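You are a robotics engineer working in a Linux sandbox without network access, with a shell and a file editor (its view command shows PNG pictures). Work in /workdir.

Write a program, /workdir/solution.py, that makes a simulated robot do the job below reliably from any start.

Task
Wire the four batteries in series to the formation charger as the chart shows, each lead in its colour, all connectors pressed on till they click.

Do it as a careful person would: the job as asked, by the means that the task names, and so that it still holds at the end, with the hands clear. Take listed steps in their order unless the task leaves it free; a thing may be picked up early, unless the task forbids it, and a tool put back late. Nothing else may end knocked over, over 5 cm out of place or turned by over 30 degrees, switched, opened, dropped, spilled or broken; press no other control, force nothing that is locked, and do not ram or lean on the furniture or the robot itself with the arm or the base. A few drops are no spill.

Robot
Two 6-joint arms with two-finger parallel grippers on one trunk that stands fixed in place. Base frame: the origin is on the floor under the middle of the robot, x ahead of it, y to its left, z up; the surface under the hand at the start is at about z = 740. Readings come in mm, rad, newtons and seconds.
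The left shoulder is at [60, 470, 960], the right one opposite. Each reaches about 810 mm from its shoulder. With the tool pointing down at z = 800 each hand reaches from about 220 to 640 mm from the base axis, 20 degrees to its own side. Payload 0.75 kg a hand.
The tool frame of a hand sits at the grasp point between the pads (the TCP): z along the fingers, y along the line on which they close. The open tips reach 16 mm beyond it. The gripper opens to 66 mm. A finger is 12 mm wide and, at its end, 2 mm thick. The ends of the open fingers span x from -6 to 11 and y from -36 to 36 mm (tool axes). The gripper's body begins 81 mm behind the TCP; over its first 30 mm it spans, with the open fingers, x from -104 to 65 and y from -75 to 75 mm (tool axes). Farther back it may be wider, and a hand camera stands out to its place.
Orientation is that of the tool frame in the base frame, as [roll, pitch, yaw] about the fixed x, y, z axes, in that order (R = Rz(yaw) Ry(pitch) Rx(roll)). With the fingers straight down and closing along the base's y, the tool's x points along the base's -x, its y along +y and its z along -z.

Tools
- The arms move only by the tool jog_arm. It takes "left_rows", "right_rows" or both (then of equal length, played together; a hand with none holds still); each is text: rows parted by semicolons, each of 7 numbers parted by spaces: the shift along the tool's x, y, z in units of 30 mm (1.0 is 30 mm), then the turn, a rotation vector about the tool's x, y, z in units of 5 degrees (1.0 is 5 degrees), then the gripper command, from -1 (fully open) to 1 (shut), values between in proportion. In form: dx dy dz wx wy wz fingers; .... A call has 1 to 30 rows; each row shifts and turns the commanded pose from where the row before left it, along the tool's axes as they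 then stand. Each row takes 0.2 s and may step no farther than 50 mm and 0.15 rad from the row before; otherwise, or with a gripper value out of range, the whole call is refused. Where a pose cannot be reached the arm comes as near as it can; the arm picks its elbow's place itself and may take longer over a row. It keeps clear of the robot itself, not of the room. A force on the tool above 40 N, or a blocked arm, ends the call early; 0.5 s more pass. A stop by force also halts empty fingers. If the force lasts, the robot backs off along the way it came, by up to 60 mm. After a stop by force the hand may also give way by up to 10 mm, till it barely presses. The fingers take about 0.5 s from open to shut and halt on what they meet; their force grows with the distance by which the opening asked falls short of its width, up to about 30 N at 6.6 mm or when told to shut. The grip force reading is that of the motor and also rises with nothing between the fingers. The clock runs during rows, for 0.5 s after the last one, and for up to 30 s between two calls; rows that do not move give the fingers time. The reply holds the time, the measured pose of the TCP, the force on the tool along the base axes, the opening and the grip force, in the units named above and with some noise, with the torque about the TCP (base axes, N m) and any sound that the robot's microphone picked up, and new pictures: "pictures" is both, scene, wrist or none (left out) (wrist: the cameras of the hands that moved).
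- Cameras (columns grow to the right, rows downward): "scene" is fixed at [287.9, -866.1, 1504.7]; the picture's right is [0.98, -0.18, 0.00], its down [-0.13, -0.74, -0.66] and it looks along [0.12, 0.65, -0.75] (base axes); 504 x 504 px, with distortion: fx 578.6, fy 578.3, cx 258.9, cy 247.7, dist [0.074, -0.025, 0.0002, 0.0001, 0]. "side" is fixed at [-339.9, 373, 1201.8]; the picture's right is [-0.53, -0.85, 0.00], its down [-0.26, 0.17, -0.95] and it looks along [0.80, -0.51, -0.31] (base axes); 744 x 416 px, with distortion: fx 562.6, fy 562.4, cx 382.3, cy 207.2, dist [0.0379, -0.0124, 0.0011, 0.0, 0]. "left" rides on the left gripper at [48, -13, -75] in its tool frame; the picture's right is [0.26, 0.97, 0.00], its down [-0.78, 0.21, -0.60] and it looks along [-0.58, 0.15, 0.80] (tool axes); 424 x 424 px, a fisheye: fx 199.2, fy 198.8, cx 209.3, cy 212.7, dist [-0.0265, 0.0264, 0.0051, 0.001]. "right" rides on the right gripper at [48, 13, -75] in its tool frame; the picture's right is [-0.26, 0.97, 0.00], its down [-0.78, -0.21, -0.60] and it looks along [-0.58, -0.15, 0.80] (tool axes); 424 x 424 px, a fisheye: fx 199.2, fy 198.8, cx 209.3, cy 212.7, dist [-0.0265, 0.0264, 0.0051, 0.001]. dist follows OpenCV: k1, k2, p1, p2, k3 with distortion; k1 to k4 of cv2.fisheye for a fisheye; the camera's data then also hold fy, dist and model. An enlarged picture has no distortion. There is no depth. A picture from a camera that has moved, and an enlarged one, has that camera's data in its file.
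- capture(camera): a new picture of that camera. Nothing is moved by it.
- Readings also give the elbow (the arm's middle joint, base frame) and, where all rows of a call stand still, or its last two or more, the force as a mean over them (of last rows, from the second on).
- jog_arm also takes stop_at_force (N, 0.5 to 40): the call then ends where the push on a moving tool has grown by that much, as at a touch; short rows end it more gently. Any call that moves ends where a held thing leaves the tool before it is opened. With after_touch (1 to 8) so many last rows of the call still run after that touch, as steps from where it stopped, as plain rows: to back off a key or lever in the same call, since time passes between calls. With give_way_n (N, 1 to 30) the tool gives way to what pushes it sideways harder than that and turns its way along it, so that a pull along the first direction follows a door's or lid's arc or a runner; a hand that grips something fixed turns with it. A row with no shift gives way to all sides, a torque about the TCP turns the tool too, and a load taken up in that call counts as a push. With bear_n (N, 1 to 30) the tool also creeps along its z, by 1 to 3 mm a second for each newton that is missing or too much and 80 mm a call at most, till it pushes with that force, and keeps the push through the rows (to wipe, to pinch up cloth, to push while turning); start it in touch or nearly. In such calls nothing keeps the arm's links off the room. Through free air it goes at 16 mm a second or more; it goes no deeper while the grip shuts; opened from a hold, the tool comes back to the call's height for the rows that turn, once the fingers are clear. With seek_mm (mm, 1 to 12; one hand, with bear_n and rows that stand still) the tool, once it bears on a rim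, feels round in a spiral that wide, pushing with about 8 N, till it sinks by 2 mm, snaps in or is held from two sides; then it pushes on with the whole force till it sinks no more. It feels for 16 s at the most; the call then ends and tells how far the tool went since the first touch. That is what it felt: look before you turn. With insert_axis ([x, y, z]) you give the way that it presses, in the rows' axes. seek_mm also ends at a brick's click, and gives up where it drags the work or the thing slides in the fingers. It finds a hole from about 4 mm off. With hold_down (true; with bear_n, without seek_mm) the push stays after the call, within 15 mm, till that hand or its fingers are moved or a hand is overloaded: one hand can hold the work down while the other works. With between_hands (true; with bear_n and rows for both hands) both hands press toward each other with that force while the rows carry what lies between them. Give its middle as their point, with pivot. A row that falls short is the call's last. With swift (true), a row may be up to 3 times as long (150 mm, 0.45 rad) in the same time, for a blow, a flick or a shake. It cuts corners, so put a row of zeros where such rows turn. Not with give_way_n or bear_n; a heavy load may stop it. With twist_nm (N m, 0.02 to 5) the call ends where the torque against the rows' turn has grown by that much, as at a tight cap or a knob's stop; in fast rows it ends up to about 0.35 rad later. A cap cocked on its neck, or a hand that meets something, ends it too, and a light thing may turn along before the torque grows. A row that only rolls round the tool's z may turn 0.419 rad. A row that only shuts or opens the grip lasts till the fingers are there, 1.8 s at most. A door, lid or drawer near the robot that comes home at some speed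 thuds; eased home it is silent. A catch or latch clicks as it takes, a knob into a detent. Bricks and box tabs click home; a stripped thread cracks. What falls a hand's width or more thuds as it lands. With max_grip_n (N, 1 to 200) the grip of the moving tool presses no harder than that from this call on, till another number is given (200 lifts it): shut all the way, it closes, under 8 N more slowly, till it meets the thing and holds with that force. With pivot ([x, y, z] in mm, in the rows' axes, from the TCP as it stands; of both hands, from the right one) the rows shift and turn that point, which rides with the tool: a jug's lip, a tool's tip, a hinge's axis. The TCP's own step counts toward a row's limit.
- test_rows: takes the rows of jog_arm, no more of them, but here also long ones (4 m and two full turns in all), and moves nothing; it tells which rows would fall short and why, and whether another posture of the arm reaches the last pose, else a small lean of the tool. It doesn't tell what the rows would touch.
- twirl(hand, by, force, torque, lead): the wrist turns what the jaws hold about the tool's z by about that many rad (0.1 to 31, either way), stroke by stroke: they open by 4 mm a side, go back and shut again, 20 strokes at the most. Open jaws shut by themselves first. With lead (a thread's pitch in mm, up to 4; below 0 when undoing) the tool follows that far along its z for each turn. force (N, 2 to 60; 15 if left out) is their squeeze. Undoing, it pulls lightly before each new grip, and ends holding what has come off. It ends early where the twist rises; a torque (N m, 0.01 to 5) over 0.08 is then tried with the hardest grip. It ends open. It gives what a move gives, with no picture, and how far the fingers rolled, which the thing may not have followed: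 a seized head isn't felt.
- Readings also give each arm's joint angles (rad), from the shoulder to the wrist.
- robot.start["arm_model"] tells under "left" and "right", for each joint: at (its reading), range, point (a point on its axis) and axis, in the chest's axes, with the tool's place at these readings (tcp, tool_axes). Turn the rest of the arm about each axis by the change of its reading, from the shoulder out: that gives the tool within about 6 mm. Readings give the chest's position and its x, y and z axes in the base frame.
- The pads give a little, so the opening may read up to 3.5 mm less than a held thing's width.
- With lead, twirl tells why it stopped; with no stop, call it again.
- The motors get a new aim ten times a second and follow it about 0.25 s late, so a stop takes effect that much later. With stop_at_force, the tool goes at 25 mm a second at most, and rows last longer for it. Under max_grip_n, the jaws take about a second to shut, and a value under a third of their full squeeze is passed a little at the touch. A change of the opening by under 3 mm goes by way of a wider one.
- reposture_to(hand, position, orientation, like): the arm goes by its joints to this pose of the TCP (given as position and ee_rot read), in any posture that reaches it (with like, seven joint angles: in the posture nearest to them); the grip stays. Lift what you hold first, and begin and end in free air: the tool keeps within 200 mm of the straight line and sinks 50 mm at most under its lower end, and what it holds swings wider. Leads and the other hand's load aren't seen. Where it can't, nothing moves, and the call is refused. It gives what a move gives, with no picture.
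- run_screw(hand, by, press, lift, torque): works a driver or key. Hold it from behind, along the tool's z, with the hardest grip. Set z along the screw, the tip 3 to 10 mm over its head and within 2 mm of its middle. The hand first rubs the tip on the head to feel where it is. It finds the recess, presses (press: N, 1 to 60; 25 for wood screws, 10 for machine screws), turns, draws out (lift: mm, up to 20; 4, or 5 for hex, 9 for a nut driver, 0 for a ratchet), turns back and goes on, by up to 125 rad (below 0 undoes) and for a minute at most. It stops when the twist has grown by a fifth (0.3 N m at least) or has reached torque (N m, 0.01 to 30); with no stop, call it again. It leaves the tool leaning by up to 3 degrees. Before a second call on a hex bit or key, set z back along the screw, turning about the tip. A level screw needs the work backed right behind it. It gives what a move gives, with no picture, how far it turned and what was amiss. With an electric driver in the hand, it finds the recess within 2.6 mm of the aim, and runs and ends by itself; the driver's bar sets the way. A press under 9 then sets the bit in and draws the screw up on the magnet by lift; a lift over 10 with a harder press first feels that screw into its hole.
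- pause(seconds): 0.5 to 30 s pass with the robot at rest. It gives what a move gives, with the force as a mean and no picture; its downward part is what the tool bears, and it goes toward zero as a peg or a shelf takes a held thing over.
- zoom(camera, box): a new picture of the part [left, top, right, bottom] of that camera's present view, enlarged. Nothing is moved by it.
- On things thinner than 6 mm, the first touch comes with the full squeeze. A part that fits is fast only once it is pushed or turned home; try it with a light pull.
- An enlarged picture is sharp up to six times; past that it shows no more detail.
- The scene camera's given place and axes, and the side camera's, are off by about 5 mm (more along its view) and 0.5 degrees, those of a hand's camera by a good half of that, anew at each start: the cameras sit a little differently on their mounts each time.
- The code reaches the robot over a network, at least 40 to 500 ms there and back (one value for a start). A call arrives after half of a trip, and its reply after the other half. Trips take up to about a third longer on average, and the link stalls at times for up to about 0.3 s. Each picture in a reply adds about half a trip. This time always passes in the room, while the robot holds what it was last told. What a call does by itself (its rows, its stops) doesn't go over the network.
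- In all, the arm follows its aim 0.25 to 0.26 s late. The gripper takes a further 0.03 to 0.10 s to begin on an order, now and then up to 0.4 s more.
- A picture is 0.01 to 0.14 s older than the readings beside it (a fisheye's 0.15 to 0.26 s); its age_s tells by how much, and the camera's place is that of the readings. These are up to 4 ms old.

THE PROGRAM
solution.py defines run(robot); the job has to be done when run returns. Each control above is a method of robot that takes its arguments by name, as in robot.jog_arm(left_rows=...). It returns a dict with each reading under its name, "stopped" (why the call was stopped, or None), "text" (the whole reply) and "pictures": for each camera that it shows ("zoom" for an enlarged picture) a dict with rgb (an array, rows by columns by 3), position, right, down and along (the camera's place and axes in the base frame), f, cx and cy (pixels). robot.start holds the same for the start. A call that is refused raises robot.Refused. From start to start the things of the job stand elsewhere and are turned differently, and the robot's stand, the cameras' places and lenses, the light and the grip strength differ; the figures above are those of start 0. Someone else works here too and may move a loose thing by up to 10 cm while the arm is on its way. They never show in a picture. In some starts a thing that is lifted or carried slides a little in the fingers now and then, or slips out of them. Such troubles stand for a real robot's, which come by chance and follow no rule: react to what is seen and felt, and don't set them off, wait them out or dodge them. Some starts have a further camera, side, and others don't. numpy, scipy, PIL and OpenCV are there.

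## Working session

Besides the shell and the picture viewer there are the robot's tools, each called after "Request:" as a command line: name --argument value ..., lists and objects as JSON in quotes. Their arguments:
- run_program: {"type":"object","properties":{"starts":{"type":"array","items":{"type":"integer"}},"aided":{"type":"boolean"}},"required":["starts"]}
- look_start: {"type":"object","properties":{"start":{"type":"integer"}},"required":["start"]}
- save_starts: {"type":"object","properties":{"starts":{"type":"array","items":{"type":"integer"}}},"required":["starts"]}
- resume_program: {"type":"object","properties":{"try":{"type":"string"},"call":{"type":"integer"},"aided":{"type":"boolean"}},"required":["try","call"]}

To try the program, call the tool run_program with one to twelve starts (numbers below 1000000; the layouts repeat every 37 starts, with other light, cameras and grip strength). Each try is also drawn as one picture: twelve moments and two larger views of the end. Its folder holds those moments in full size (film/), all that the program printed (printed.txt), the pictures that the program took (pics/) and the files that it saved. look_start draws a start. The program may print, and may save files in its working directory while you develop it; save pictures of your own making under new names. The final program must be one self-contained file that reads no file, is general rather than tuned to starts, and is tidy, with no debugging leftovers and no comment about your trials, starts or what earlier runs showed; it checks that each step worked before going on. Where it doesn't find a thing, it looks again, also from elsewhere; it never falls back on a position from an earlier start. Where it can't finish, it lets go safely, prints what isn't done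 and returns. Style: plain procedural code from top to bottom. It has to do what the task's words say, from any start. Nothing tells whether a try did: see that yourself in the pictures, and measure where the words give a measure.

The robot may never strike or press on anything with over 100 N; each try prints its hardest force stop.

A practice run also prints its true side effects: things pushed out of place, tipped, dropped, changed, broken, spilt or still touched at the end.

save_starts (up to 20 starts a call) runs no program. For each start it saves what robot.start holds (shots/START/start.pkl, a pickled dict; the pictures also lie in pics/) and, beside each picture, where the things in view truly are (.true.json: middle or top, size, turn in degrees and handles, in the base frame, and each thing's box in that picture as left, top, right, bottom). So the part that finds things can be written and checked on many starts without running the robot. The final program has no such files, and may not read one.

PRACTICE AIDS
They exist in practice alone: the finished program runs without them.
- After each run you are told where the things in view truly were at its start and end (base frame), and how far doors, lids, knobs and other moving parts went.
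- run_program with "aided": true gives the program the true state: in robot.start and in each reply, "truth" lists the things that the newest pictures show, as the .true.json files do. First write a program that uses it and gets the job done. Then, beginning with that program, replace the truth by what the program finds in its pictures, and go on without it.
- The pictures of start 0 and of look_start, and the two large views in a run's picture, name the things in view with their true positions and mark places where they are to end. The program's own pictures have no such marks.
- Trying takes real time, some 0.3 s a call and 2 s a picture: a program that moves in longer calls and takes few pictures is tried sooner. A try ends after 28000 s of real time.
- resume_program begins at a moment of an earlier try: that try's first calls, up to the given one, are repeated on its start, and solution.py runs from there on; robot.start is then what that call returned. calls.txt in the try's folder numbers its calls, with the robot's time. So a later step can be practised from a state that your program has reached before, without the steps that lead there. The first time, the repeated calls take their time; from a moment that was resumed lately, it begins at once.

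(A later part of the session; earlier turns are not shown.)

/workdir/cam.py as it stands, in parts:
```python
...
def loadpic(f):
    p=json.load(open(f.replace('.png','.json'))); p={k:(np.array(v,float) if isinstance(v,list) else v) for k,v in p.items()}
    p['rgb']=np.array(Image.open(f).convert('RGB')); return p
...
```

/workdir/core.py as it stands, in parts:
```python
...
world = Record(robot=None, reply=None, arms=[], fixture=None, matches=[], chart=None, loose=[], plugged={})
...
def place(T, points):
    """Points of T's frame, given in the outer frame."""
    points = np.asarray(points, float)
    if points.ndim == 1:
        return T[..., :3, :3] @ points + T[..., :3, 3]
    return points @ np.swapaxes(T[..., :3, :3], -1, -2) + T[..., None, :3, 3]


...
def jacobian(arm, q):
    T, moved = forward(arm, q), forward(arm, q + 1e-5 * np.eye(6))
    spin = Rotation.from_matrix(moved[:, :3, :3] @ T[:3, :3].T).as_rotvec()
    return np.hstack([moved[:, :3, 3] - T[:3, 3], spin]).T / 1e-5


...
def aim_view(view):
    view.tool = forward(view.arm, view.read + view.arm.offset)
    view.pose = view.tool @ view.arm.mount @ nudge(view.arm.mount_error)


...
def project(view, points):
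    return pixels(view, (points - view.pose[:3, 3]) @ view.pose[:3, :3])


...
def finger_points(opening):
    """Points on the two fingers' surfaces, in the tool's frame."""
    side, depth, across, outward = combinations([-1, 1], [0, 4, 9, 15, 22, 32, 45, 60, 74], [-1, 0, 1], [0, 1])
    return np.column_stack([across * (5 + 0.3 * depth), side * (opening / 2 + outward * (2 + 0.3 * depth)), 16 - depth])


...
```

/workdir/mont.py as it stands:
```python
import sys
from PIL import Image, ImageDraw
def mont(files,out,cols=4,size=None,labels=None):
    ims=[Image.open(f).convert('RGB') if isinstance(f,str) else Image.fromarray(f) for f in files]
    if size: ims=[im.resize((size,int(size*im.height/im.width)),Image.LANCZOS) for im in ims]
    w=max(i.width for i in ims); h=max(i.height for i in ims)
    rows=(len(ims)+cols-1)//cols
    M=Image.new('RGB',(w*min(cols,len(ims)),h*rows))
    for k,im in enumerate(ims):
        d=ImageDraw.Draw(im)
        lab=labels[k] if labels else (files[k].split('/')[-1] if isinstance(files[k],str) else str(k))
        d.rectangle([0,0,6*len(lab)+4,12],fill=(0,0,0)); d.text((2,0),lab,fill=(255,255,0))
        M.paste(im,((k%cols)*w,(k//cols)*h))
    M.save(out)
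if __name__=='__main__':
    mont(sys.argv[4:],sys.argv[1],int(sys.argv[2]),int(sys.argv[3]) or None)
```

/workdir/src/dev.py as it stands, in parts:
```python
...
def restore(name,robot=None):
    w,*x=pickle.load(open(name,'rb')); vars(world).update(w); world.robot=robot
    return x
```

Request:
run_program --starts '[18,55]'

```text
start 18: the program ran to its end; ended at 218 s after 137 calls; force stops 1, the hardest at 44 N; side effects: none; picture: runs/012_start18/film.png
truly, at the start (base frame, mm): red lead middle [382.0, 241.0, 749.0]; red connector middle [274.0, 216.0, 756.0], turned 62.0 degrees; red connector middle [478.0, 261.0, 756.0], turned -96.0 degrees; black lead middle [346.0, -329.0, 750.0]; black connector middle [274.0, -374.0, 756.0], turned 135.0 degrees; black connector middle [479.0, -329.0, 756.0], turned 170.0 degrees; black lead middle [399.0, -416.0, 755.0]; black connector middle [283.0, -428.0, 756.0], turned -71.0 degrees; black connector middle [488.0, -385.0, 756.0], turned -6.0 degrees; black lead middle [420.0, -480.0, 751.0]; black connector middle [328.0, -494.0, 756.0], turned -161.0 degrees; black connector middle [502.0, -487.0, 756.0], turned 13.0 degrees; blue lead middle [406.0, 312.0, 753.0]; blue connector middle [284.0, 273.0, 756.0], turned 9.0 degrees; blue connector middle [489.0, 315.0, 756.0], turned -34.0 degrees
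truly, at the end (base frame, mm): red lead middle [382.0, 241.0, 749.0]; red connector middle [274.0, 216.0, 756.0], turned 62.0 degrees; red connector middle [478.0, 261.0, 756.0], turned -96.0 degrees; black lead middle [346.0, -329.0, 750.0]; black connector middle [274.0, -374.0, 756.0], turned 135.0 degrees; black connector middle [479.0, -329.0, 756.0], turned 170.0 degrees; black lead middle [399.0, -416.0, 755.0]; black connector middle [283.0, -428.0, 756.0], turned -71.0 degrees; black connector middle [488.0, -385.0, 756.0], turned -6.0 degrees; black lead middle [420.0, -480.0, 751.0]; black connector middle [328.0, -494.0, 756.0], turned -161.0 degrees; black connector middle [502.0, -487.0, 756.0], turned 13.0 degrees; blue lead middle [406.0, 312.0, 753.0]; blue connector middle [284.0, 273.0, 756.0], turned 9.0 degrees; blue connector middle [489.0, 315.0, 756.0], turned -34.0 degrees; knurled thumb nut middle [350.0, -590.0, 750.0], turned -90.0 degrees
5) [1.04, -0.54, 9.69] [-0.2  0.2 -1.7] [-0.  3.  1.  0. -2. -0.]
(0, 0, -10) [-0.22, 0.44, 14.87] [-0.2  0.2 -1.8] [ 2.  2.  3. -5. -5.  4.]
(0, 0, -15) [0.03, 0.65, 18.89] [-0.2  0.2 -1.8] [ 2.  2.  3. -5. -5.  4.]
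(0, 0, -20) [0.44, 0.28, 22.89] [-0.2  0.2 -1.8] [ 1.  2.  3. -2. -5.  2.]
(0, 0, -25) [1.28, -0.65, 28.32] [-0.2  0.2 -1.9] [ 2.  2.  3. -7. -5.  6.]
(5, 0, -25) [-7.43, -2.92, 27.85] [-0.2  0.1 -2. ] [ 12.   3.   3. -31.  -5.  15.]
(-5, 0, -25) [10.7, 1.03, 22.14] [-0.4  0.5 -1.8] [-10.   2.   2.  25.  -2.  -5.]
(0, 5, -25) [-2.33, -9.93, 28.17] [-0.9  0.2 -2. ] [ 14.   4.   1. -37.   0.   7.]
(0, -5, -25) [-2.4, 14.14, 34.7] [-0.3  0.4 -1.9] [ -9.   3.   2.  23.  -2. -10.]
(0, 0, -25) [-3.61, 2.94, 31.06] [-0.6  0.5 -1.9] [-0.  2.  3.  1. -2.  4.]
(0, 0, -15) [-4.35, 2.83, 21.97] [-0.6  0.4 -1.8] [ 1.  4.  0. -2.  1.  5.]
(0, 0, -5) [-3.56, 2.33, 11.21] [-0.8  0.4 -1.7] [ 1.  3.  1. -2.  1.  3.]
(0, 0, 0) [-0.36, 1.1, 10.01] [-0.   0.  -0.1] [ 0.  0.  0. -0. -0.  0.]
(0, 0, -5) [0.41, 0.28, 13.69] [-0.1 -0.  -0.1] [  4.  -0.   2. -21.  -3.  21.]
(0, 0, -10) [4.7, -4.23, 16.58] [-0.2 -0.1 -0.1] [  3.   0.   0. -14.  -0.  14.]
(0, 0, -15) [9.28, -7.75, 16.65] [-0.4  0.2 -0.1] [ 1.  0. -1. -5.  5.  5.]
(0, 0, -20) [13.95, -11.06, 21.08] [-0.4  0.2 -0.2] [ 1. -0.  0. -5.  2.  5.]
(0, 0, -25) [15.52, -12.71, 25.03] [-0.7  0.5  0. ] [ 0. -1. -0. -1.  6.  3.]
(5, 0, -25) [7.55, -13.09, 23.11] [-0.8  0.8 -0.1] [  2.  -1.   1. -14.   6.   9.]
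(-5, 0, -25) [19.79, -9.64, 27.7] [-3.3  1.8 -0.1] [ 1. -3. -4.  3. 29.  1.]
(0, 5, -25) [12.96, -18.98, 27.2] [-3.5  2.2 -0.3] [  4.  -3.  -3. -17.  31.  16.]
(0, -5, -25) [10.11, 1.87, 34.17] [-3.3  1.7 -0.2] [  4.  -3.  -3. -12.  27.  16.]
(0, 0, -25) [11.05, -8.46, 31.89] [-3.4  2.  -0.3] [-0. -4.  1. 10. 22. -7.]
(0, 0, -15) [5.02, -3.18, 23.56] [-3.3  2.  -0.2] [ 3. -4.  2. -9. 21. 11.]
(0, 0, -5) [-1.06, 1.45, 17.29] [-3.4  2.1 -0.2] [ 2. -7.  8. -3. 10.  5.]
(0, 0, 0) [-5.63, 5.93, 6.5] [ 0.2 -0.2 -0. ] [-0.  1. -2.  0.  1. -0.]
(0, 0, -5) [-6.36, 8.77, 15.93] [ 0.5 -0.1 -0. ] [ -7.   2. -10.  19.   6.  -6.]
(0, 0, -10) [-4.22, 8.37, 26.07] [ 0.9  0.2 -0.1] [-16.   2. -17.  41.   8. -14.]
(0, 0, -15) [-0.56, 6.53, 32.65] [ 1.2  0.3 -0.2] [-25.   2. -22.  65.   8. -16.]
(0, 0, -20) [2.64, 6.45, 39.45] [1.9 2.4 2.4] [-37.  -8. -21.  87.   8. -23.]
stopped in row 3 (left hand): the force on the tool passed its limit at 44 N (the readings are from after the stop); the commanded pose is now the measured one

start 55: the program ran to its end; ended at 221 s after 138 calls; force stops 1, the hardest at 43 N; side effects: none; picture: runs/012_start55/film.png
truly, at the start (base frame, mm): red lead middle [382.0, 241.0, 749.0]; red connector middle [274.0, 216.0, 756.0], turned 62.0 degrees; red connector middle [478.0, 261.0, 756.0], turned -96.0 degrees; black lead middle [346.0, -329.0, 750.0]; black connector middle [274.0, -374.0, 756.0], turned 135.0 degrees; black connector middle [479.0, -329.0, 756.0], turned 170.0 degrees; black lead middle [399.0, -416.0, 755.0]; black connector middle [283.0, -428.0, 756.0], turned -71.0 degrees; black connector middle [488.0, -385.0, 756.0], turned -6.0 degrees; black lead middle [420.0, -480.0, 751.0]; black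 connector middle [328.0, -494.0, 756.0], turned -161.0 degrees; black connector middle [502.0, -487.0, 756.0], turned 13.0 degrees; blue lead middle [406.0, 312.0, 753.0]; blue connector middle [284.0, 273.0, 756.0], turned 9.0 degrees; blue connector middle [489.0, 315.0, 756.0], turned -34.0 degrees
truly, at the end (base frame, mm): red lead middle [382.0, 241.0, 749.0]; red connector middle [274.0, 216.0, 756.0], turned 62.0 degrees; red connector middle [478.0, 261.0, 756.0], turned -96.0 degrees; black lead middle [346.0, -329.0, 750.0]; black connector middle [274.0, -374.0, 756.0], turned 135.0 degrees; black connector middle [479.0, -329.0, 756.0], turned 170.0 degrees; black lead middle [399.0, -416.0, 755.0]; black connector middle [283.0, -428.0, 756.0], turned -71.0 degrees; black connector middle [488.0, -385.0, 756.0], turned -6.0 degrees; black lead middle [420.0, -480.0, 751.0]; black connector middle [328.0, -494.0, 756.0], turned -161.0 degrees; black connector middle [502.0, -487.0, 756.0], turned 13.0 degrees; blue lead middle [406.0, 312.0, 753.0]; blue connector middle [284.0, 273.0, 756.0], turned 9.0 degrees; blue connector middle [489.0, 315.0, 756.0], turned -34.0 degrees; knurled thumb nut middle [350.0, -590.0, 750.0], turned -90.0 degrees
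-5) [2.34, -2.66, 13.22] [ 0.  0. -0.] [ 1. -1.  2. -2. -3.  2.]
(0, 0, -10) [0.92, -1.17, 18.24] [ 0.1  0.  -0. ] [-0. -2.  4. -0. -6. -0.]
(0, 0, -15) [1.01, -1.13, 20.42] [ 0.   0.1 -0.1] [-0. -2.  5. -0. -6. -0.]
(0, 0, -20) [4.71, -4.16, 27.4] [ 0.1  0.  -0.1] [-0. -2.  4. -0. -6. -0.]
(0, 0, -25) [2.09, -2.28, 30.29] [ 0.1  0.1 -0.2] [-0. -2.  4. -0. -6. -0.]
(5, 0, -25) [-6.53, -4.76, 33.09] [ 0.1 -0.  -0.3] [  9.  -2.   6. -24.  -9.  10.]
(-5, 0, -25) [13.27, -0.92, 23.55] [0.1 0.2 0. ] [-10.  -1.   1.  25.  -1.  -5.]
(0, 5, -25) [0.74, -12.51, 25.1] [-0.4  0.  -0.2] [ 14.  -0.   1. -37.  -0.  20.]
(0, -5, -25) [1.25, 10.65, 31.21] [ 0.5  0.2 -0.2] [-12.  -1.   2.  31.  -4. -12.]
(0, 0, -25) [2.5, -1.87, 32.82] [ 0.2  0.2 -0.2] [-3. -1.  2.  5. -3.  9.]
(0, 0, -15) [3.19, -2.65, 21.91] [ 0.1  0.2 -0.1] [-1.  0.  0.  1. -0. 11.]
(0, 0, -5) [3.32, -2.49, 10.26] [-0.   0.1  0. ] [-0. -0.  0. -0. -0.  9.]
(0, 0, 0) [-7.74, 5.97, 15.76] [0. 0. 0.] [0. 0. 0. 0. 0. 0.]
(0, 0, -5) [-6.84, 5.59, 19.06] [-0.1 -0.  -0. ] [  3.  -0.  -0. -19.   0.  24.]
(0, 0, -10) [-2.09, 1.48, 23.32] [-0.1  0.  -0.1] [  2.   0.   0. -12.  -0.  17.]
(0, 0, -15) [0.32, -0.69, 26.97] [-0.2 -0.  -0.1] [  4.   0.   0. -19.  -0.  23.]
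(0, 0, -20) [1.87, -1.97, 30.59] [-0.2 -0.  -0.2] [  5.   0.   0. -26.  -0.  30.]
(0, 0, -25) [6.75, -6.16, 28.93] [-0.3  0.1 -0.1] [  4.  -0.   0. -19.   1.  23.]
(5, 0, -25) [-4.25, -4.23, 30.42] [-0.1  0.1 -0.3] [  6.   1.  -0. -32.   1.  29.]
(-5, 0, -25) [14.8, -5.95, 26.45] [-0.6  0.1  0.1] [ 1.  2. -8. -1. 18.  8.]
(0, 5, -25) [8.54, -17.68, 26.2] [-0.7  0.4 -0.1] [  5.   2.  -7. -27.  17.  14.]
(0, -5, -25) [5.86, 2.73, 35.19] [-0.2  0.1 -0.1] [ -1.   2.  -6.   9.  13. -10.]
(0, 0, -25) [4.94, -5.33, 36.88] [-0.4  0.3 -0.2] [  2.   1.  -4. -12.  11.  13.]
(0, 0, -15) [2.64, -3.23, 27.89] [-0.4  0.3  0. ] [ 1. -0. -0. -6.  4.  7.]
(0, 0, -5) [-5.04, 2.84, 19.81] [-0.4  0.3 -0. ] [  3.  -1.   0. -19.   3.  21.]
(0, 0, 0) [-1.54, 0.61, 7.1] [0. 0. 0.] [ 1. -0.  1. -2. -0.  1.]
(0, 0, -5) [2.36, -1.32, 15.36] [ 0.3  0.2 -0.1] [-5. -1. -2. 12. -1. -6.]
(0, 0, -10) [4.86, -1.03, 21.36] [ 0.6  0.8 -0.2] [-17.  -6.  -2.  39.  -9. -13.]
(0, 0, -15) [5.75, -0.13, 30.88] [ 1.   1.2 -0.2] [-27. -11.  -1.  64. -16. -14.]
(0, 0, -20) [8.31, 0.01, 38.49] [1.1 2.2 1.7] [-37. -18.  -2.  88. -16. -22.]
stopped in row 4 (left hand): the force on the tool passed its limit at 43 N (the readings are from after the stop); the commanded pose is now the measured one
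```

```bash
cd /workdir && head -4 runs/012_start18/printed.txt; head -4 runs/012_start55/printed.txt; cat > m13.py <<'E'
exec(open('core.py').read()); exec(open('src/dev.py').read())
for st in(18,55):
    V,Z,log=restore(f'runs/012_start{st}/st.pkl'); a=world.arms[0]
    D=np.array([l[1]-l[2] for l in log]); g=np.cumsum([l[0]==(0,0,0) for l in log])
    for useT in (0,1):
      Tq=np.array([jacobian(a,l[2]).T@np.r_[l[3],np.array(l[4])*1000*useT] for l in log]); out=[]
      for j in range(5):
        A=np.column_stack([Tq[:,j]]+[g==k for k in(1,2,3)])[:-1]; c=np.linalg.lstsq(A,D[:-1,j],rcond=None)[0]; out.append((round(-1e-3/c[0],1),round(float(np.std(A@c-D[:-1,j])*1000),1),round(float(np.std(D[:,j])*1000))))
      print(st,useT,[tuple(map(float,o)) for o in out])
from mont import mont
ims=[]
for st in(18,55):
  V,Z,log=restore(f'runs/012_start{st}/st.pkl')
  for z in Z[::2] if st==18 else Z[1::2]:
    aim_view(z); im=cv2.resize(z.rgb,None,fx=1,fy=1).copy()
    for u in project(z,place(z.tool,finger_points(z.width))): cv2.circle(im,tuple(u.round().astype(int).tolist()),2,(255,0,255),-1)
    ims.append(im)
mont(ims,'view/a.png',4,None)
E
python3 m13.py
```

```text
left [-0.3  0.3 -0.1  0.5  0.9 -0.6] [1.2 0.6 1.9] [(19, 0.16), (18, 0.11), (24, 0.23), (18, 0.15), (24, 0.13), (16, 0.17), (18, 0.12), (24, 0.25)]
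right [ 0.1  0.5 -0.2  0.3  0.8 -1.4] [ 0.4  1.4 -0.7] [(24, 0.39), (16, 0.17), (23, 0.17), (20, 0.2), (22, 0.12), (22, 0.19), (16, 0.14), (21, 0.14), (24, 0.17)]
fixture [421.88 -98.33] 0.13 89.7
[3.9 2.3 0.4 1.6 1.3 0.9 1.4 1.2 2.  2.1 0.7 0.7 1.5 1.3 1.1 0.4 0.3 2.3] [  0.64 -13.86  -4.12  -1.84  -2.35  -0.84] [ 1.94 12.57  5.73  0.6   1.5   1.5 ]
left [-0.2  0.3 -0.1  0.5  0.9 -1.1] [-0.4 -2.   9.8] [(16, 0.15), (16, 0.14), (24, 0.26), (17, 0.12), (22, 0.13), (14, 0.17), (15, 0.11), (24, 0.1)]
right [-0.1  0.5 -0.1  0.3  0.7 -1.3] [ 2.4  1.4 -0.2] [(19, 0.25), (16, 0.18), (23, 0.13), (18, 0.2), (19, 0.19), (15, 0.19), (18, 0.13), (24, 0.17), (23, 0.2)]
fixture [ 422.26 -100.69] -0.2 93.8
[2.5 1.1 1.8 1.4 1.9 0.5 0.7 1.4 1.4 0.7 2.6 0.8 0.9 1.4 1.7 2.8 2.1 2.1] [ -2.13 -13.3   -7.49   0.62  -1.97  -2.61] [ 1.96 11.11  5.81  0.6   1.76  4.06]
18 0 [(78.2, 2.7, 23.0), (288.4, 4.9, 16.0), (295.2, 3.3, 17.0), (43.4, 6.6, 18.0), (116.9, 6.1, 19.0)]
18 1 [(74.9, 2.6, 23.0), (286.2, 4.6, 16.0), (301.9, 3.4, 17.0), (51.3, 6.2, 18.0), (123.6, 5.3, 19.0)]
55 0 [(77.0, 2.5, 24.0), (254.0, 5.0, 18.0), (296.3, 3.9, 13.0), (46.8, 4.6, 17.0), (103.1, 5.0, 16.0)]
55 1 [(73.7, 2.6, 24.0), (252.9, 4.4, 18.0), (303.4, 3.6, 13.0), (57.4, 4.7, 17.0), (112.9, 4.2, 16.0)]
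```

View /workdir/view/a.png

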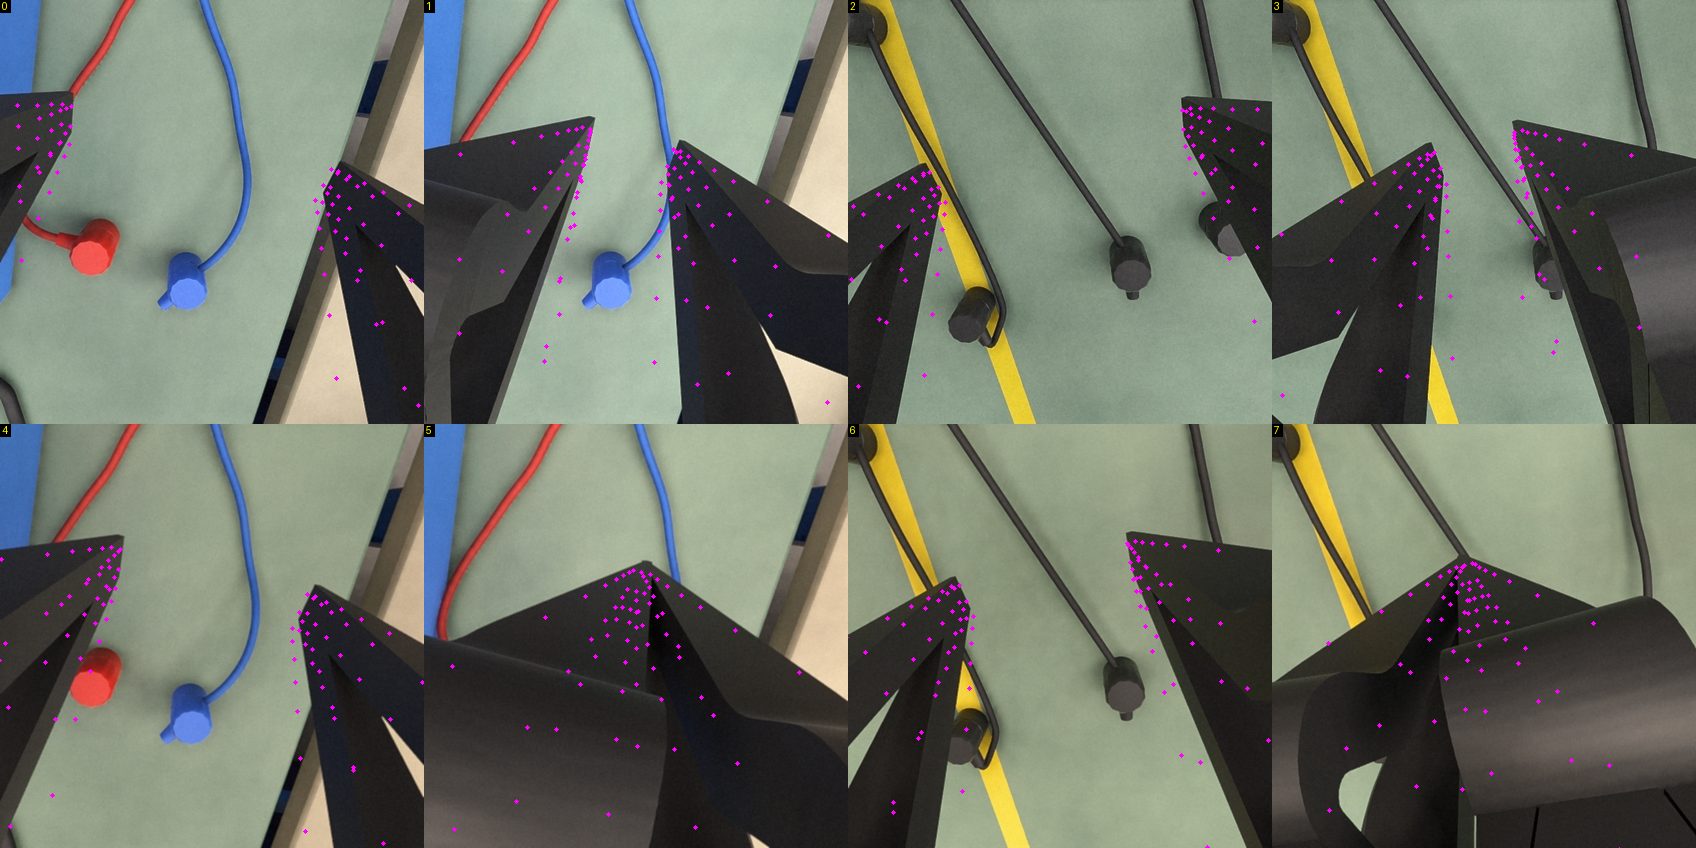

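```bash
cd /workdir && cat > m14.py <<'E'
exec(open('core.py').read()); exec(open('src/dev.py').read())
from mont import mont
ims=[];lab=[]
for st in(18,55):
  V,Z,log=restore(f'runs/012_start{st}/st.pkl')
  for z in (Z[0],Z[4]):
   aim_view(z); full=[v for v in V if v.arm is z.arm][0]; aim_view(full)
   for s in(-1,1):
    X,Zz=np.meshgrid(np.arange(-40,40,.2),np.arange(-70,25,.2)); P=np.stack([X,0*X+s*z.width/2,Zz],-1)
    uv=project(z,place(z.tool,P.reshape(-1,3))).reshape(*X.shape,2).astype(np.float32); im=cv2.remap(z.rgb,uv[...,0],uv[...,1],1)
    u2=project(full,place(full.tool,P.reshape(-1,3))).reshape(*X.shape,2).astype(np.float32); im2=cv2.remap(full.rgb,u2[...,0],u2[...,1],1)
    out=(uv<0).any(-1)|(uv>423).any(-1); im[out]=im2[out]; im=(255*(im/255)**0.6).astype(np.uint8)
    for x in range(-40,40,10): cv2.line(im,((x+40)*5,0),((x+40)*5,999),(255,0,255) if x==0 else (90,90,255),1)
    for x in range(-64,25,10): cv2.line(im,(0,(x+70)*5),(999,(x+70)*5),(255,0,255) if x==16 else (90,90,255),1)
    ims.append(im); lab.append(f'{st} {z.arm.name} {s}')
mont(ims,'view/a.png',4,None,lab)
E
python3 m14.py
```

```text
(no output)
```

View /workdir/view/a.png

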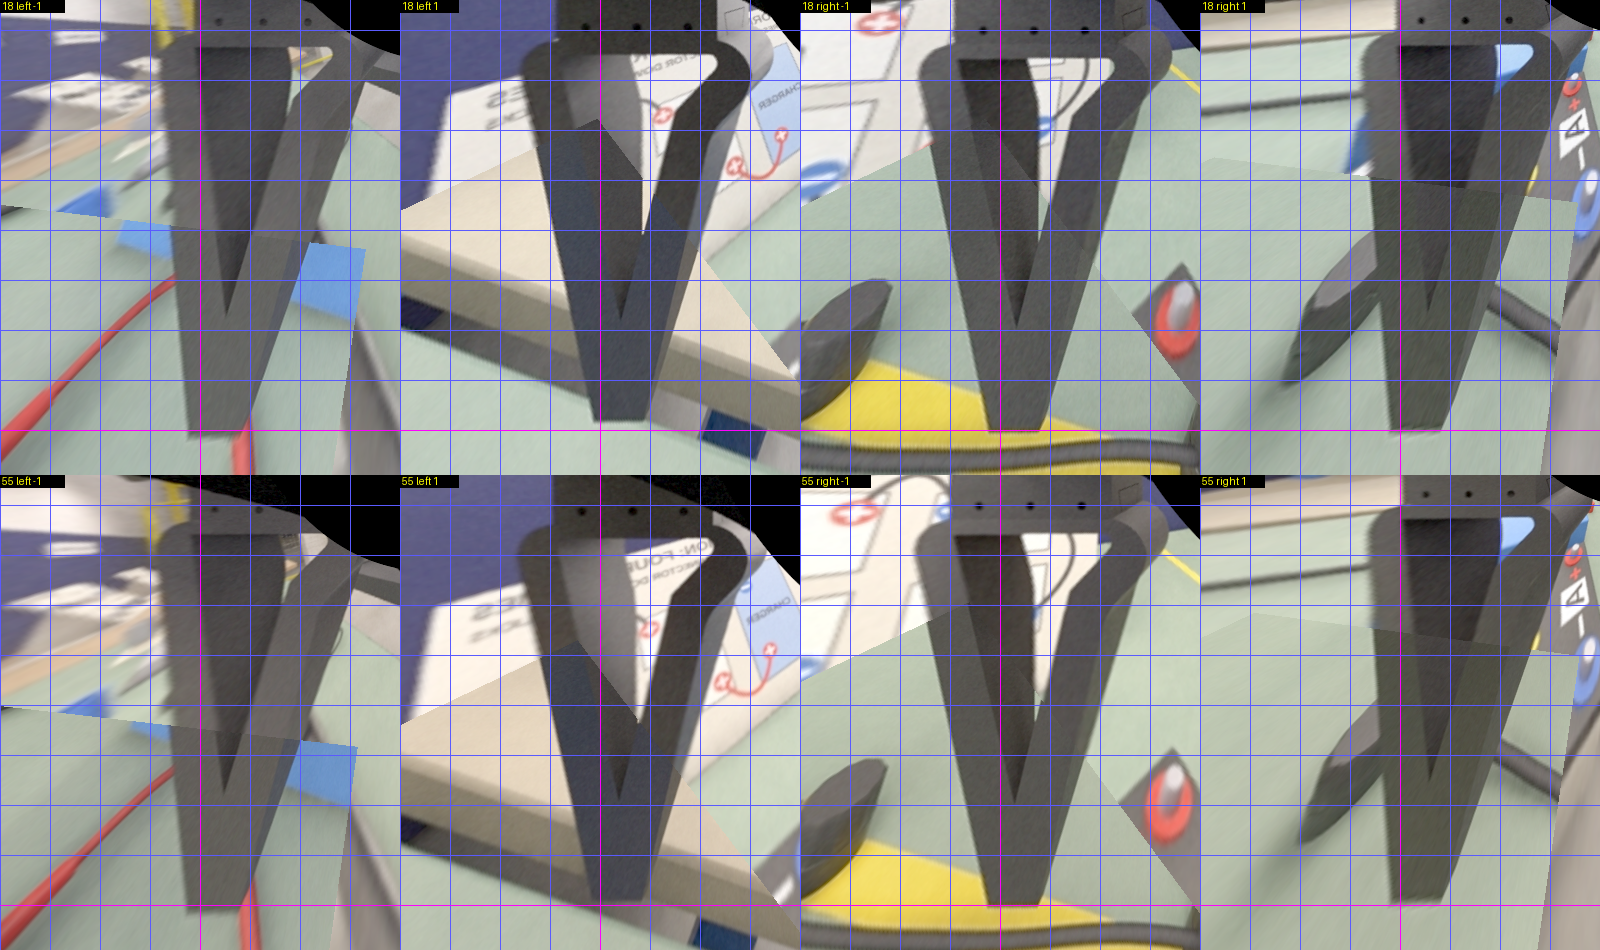

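```bash
cd /workdir && cat > m15.py <<'E'
from cam import *
from mont import mont
rows=[]
for i in range(40):
  for h in('left','right'):
    p=loadpic(f'shots/{i}/pics/000_{h}.png'); f=p['rgb'].astype(float)
    ch=f[...,1]-np.maximum(f[...,0],f[...,2]); g=(ch>0.04*f[...,1])&(f[...,1]>60)
    rows.append((i,h,np.median(f[g],0),g.mean(),p))
rows.sort(key=lambda r:r[2].sum())
for r in rows[:4]+rows[38:41]+rows[-6:]: print(r[:4])
M=np.array([r[2] for r in rows]); print(np.percentile(M/M[:,1:2],[0,5,50,95,100],axis=0))
sel=rows[:3]+rows[-5:]
mont([r[4]['rgb'] for r in sel],'view/a.png',4,None,[f'{r[0]} {r[1]}' for r in sel])
E
python3 m15.py
```

```text
(26, 'right', array([125., 138., 115.]), np.float64(0.17513461196155217))
(34, 'right', array([123., 139., 121.]), np.float64(0.1573068707725169))
(3, 'left', array([137., 150., 129.]), np.float64(0.1166562833748665))
(2, 'right', array([131., 153., 136.]), np.float64(0.24630651477394092))
(20, 'right', array([157., 177., 150.]), np.float64(0.22555847276610894))
(24, 'right', array([164., 176., 150.]), np.float64(0.2163191972232111))
(17, 'right', array([167., 178., 150.]), np.float64(0.19222254360982555))
(36, 'right', array([200., 224., 189.]), np.float64(0.18543632075471697))
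(39, 'left', array([199., 221., 201.]), np.float64(0.15511525453898184))
(4, 'left', array([204., 226., 210.]), np.float64(0.112562299750801))
(4, 'right', array([204., 227., 209.]), np.float64(0.15979886080455677))
(5, 'right', array([207., 235., 206.]), np.float64(0.18469094873620506))
(9, 'left', array([213., 238., 204.]), np.float64(0.15000333748665004))
[[0.82 1.   0.79]
 [0.85 1.   0.81]
 [0.9  1.   0.87]
 [0.95 1.   0.92]
 [0.96 1.   0.94]]
```

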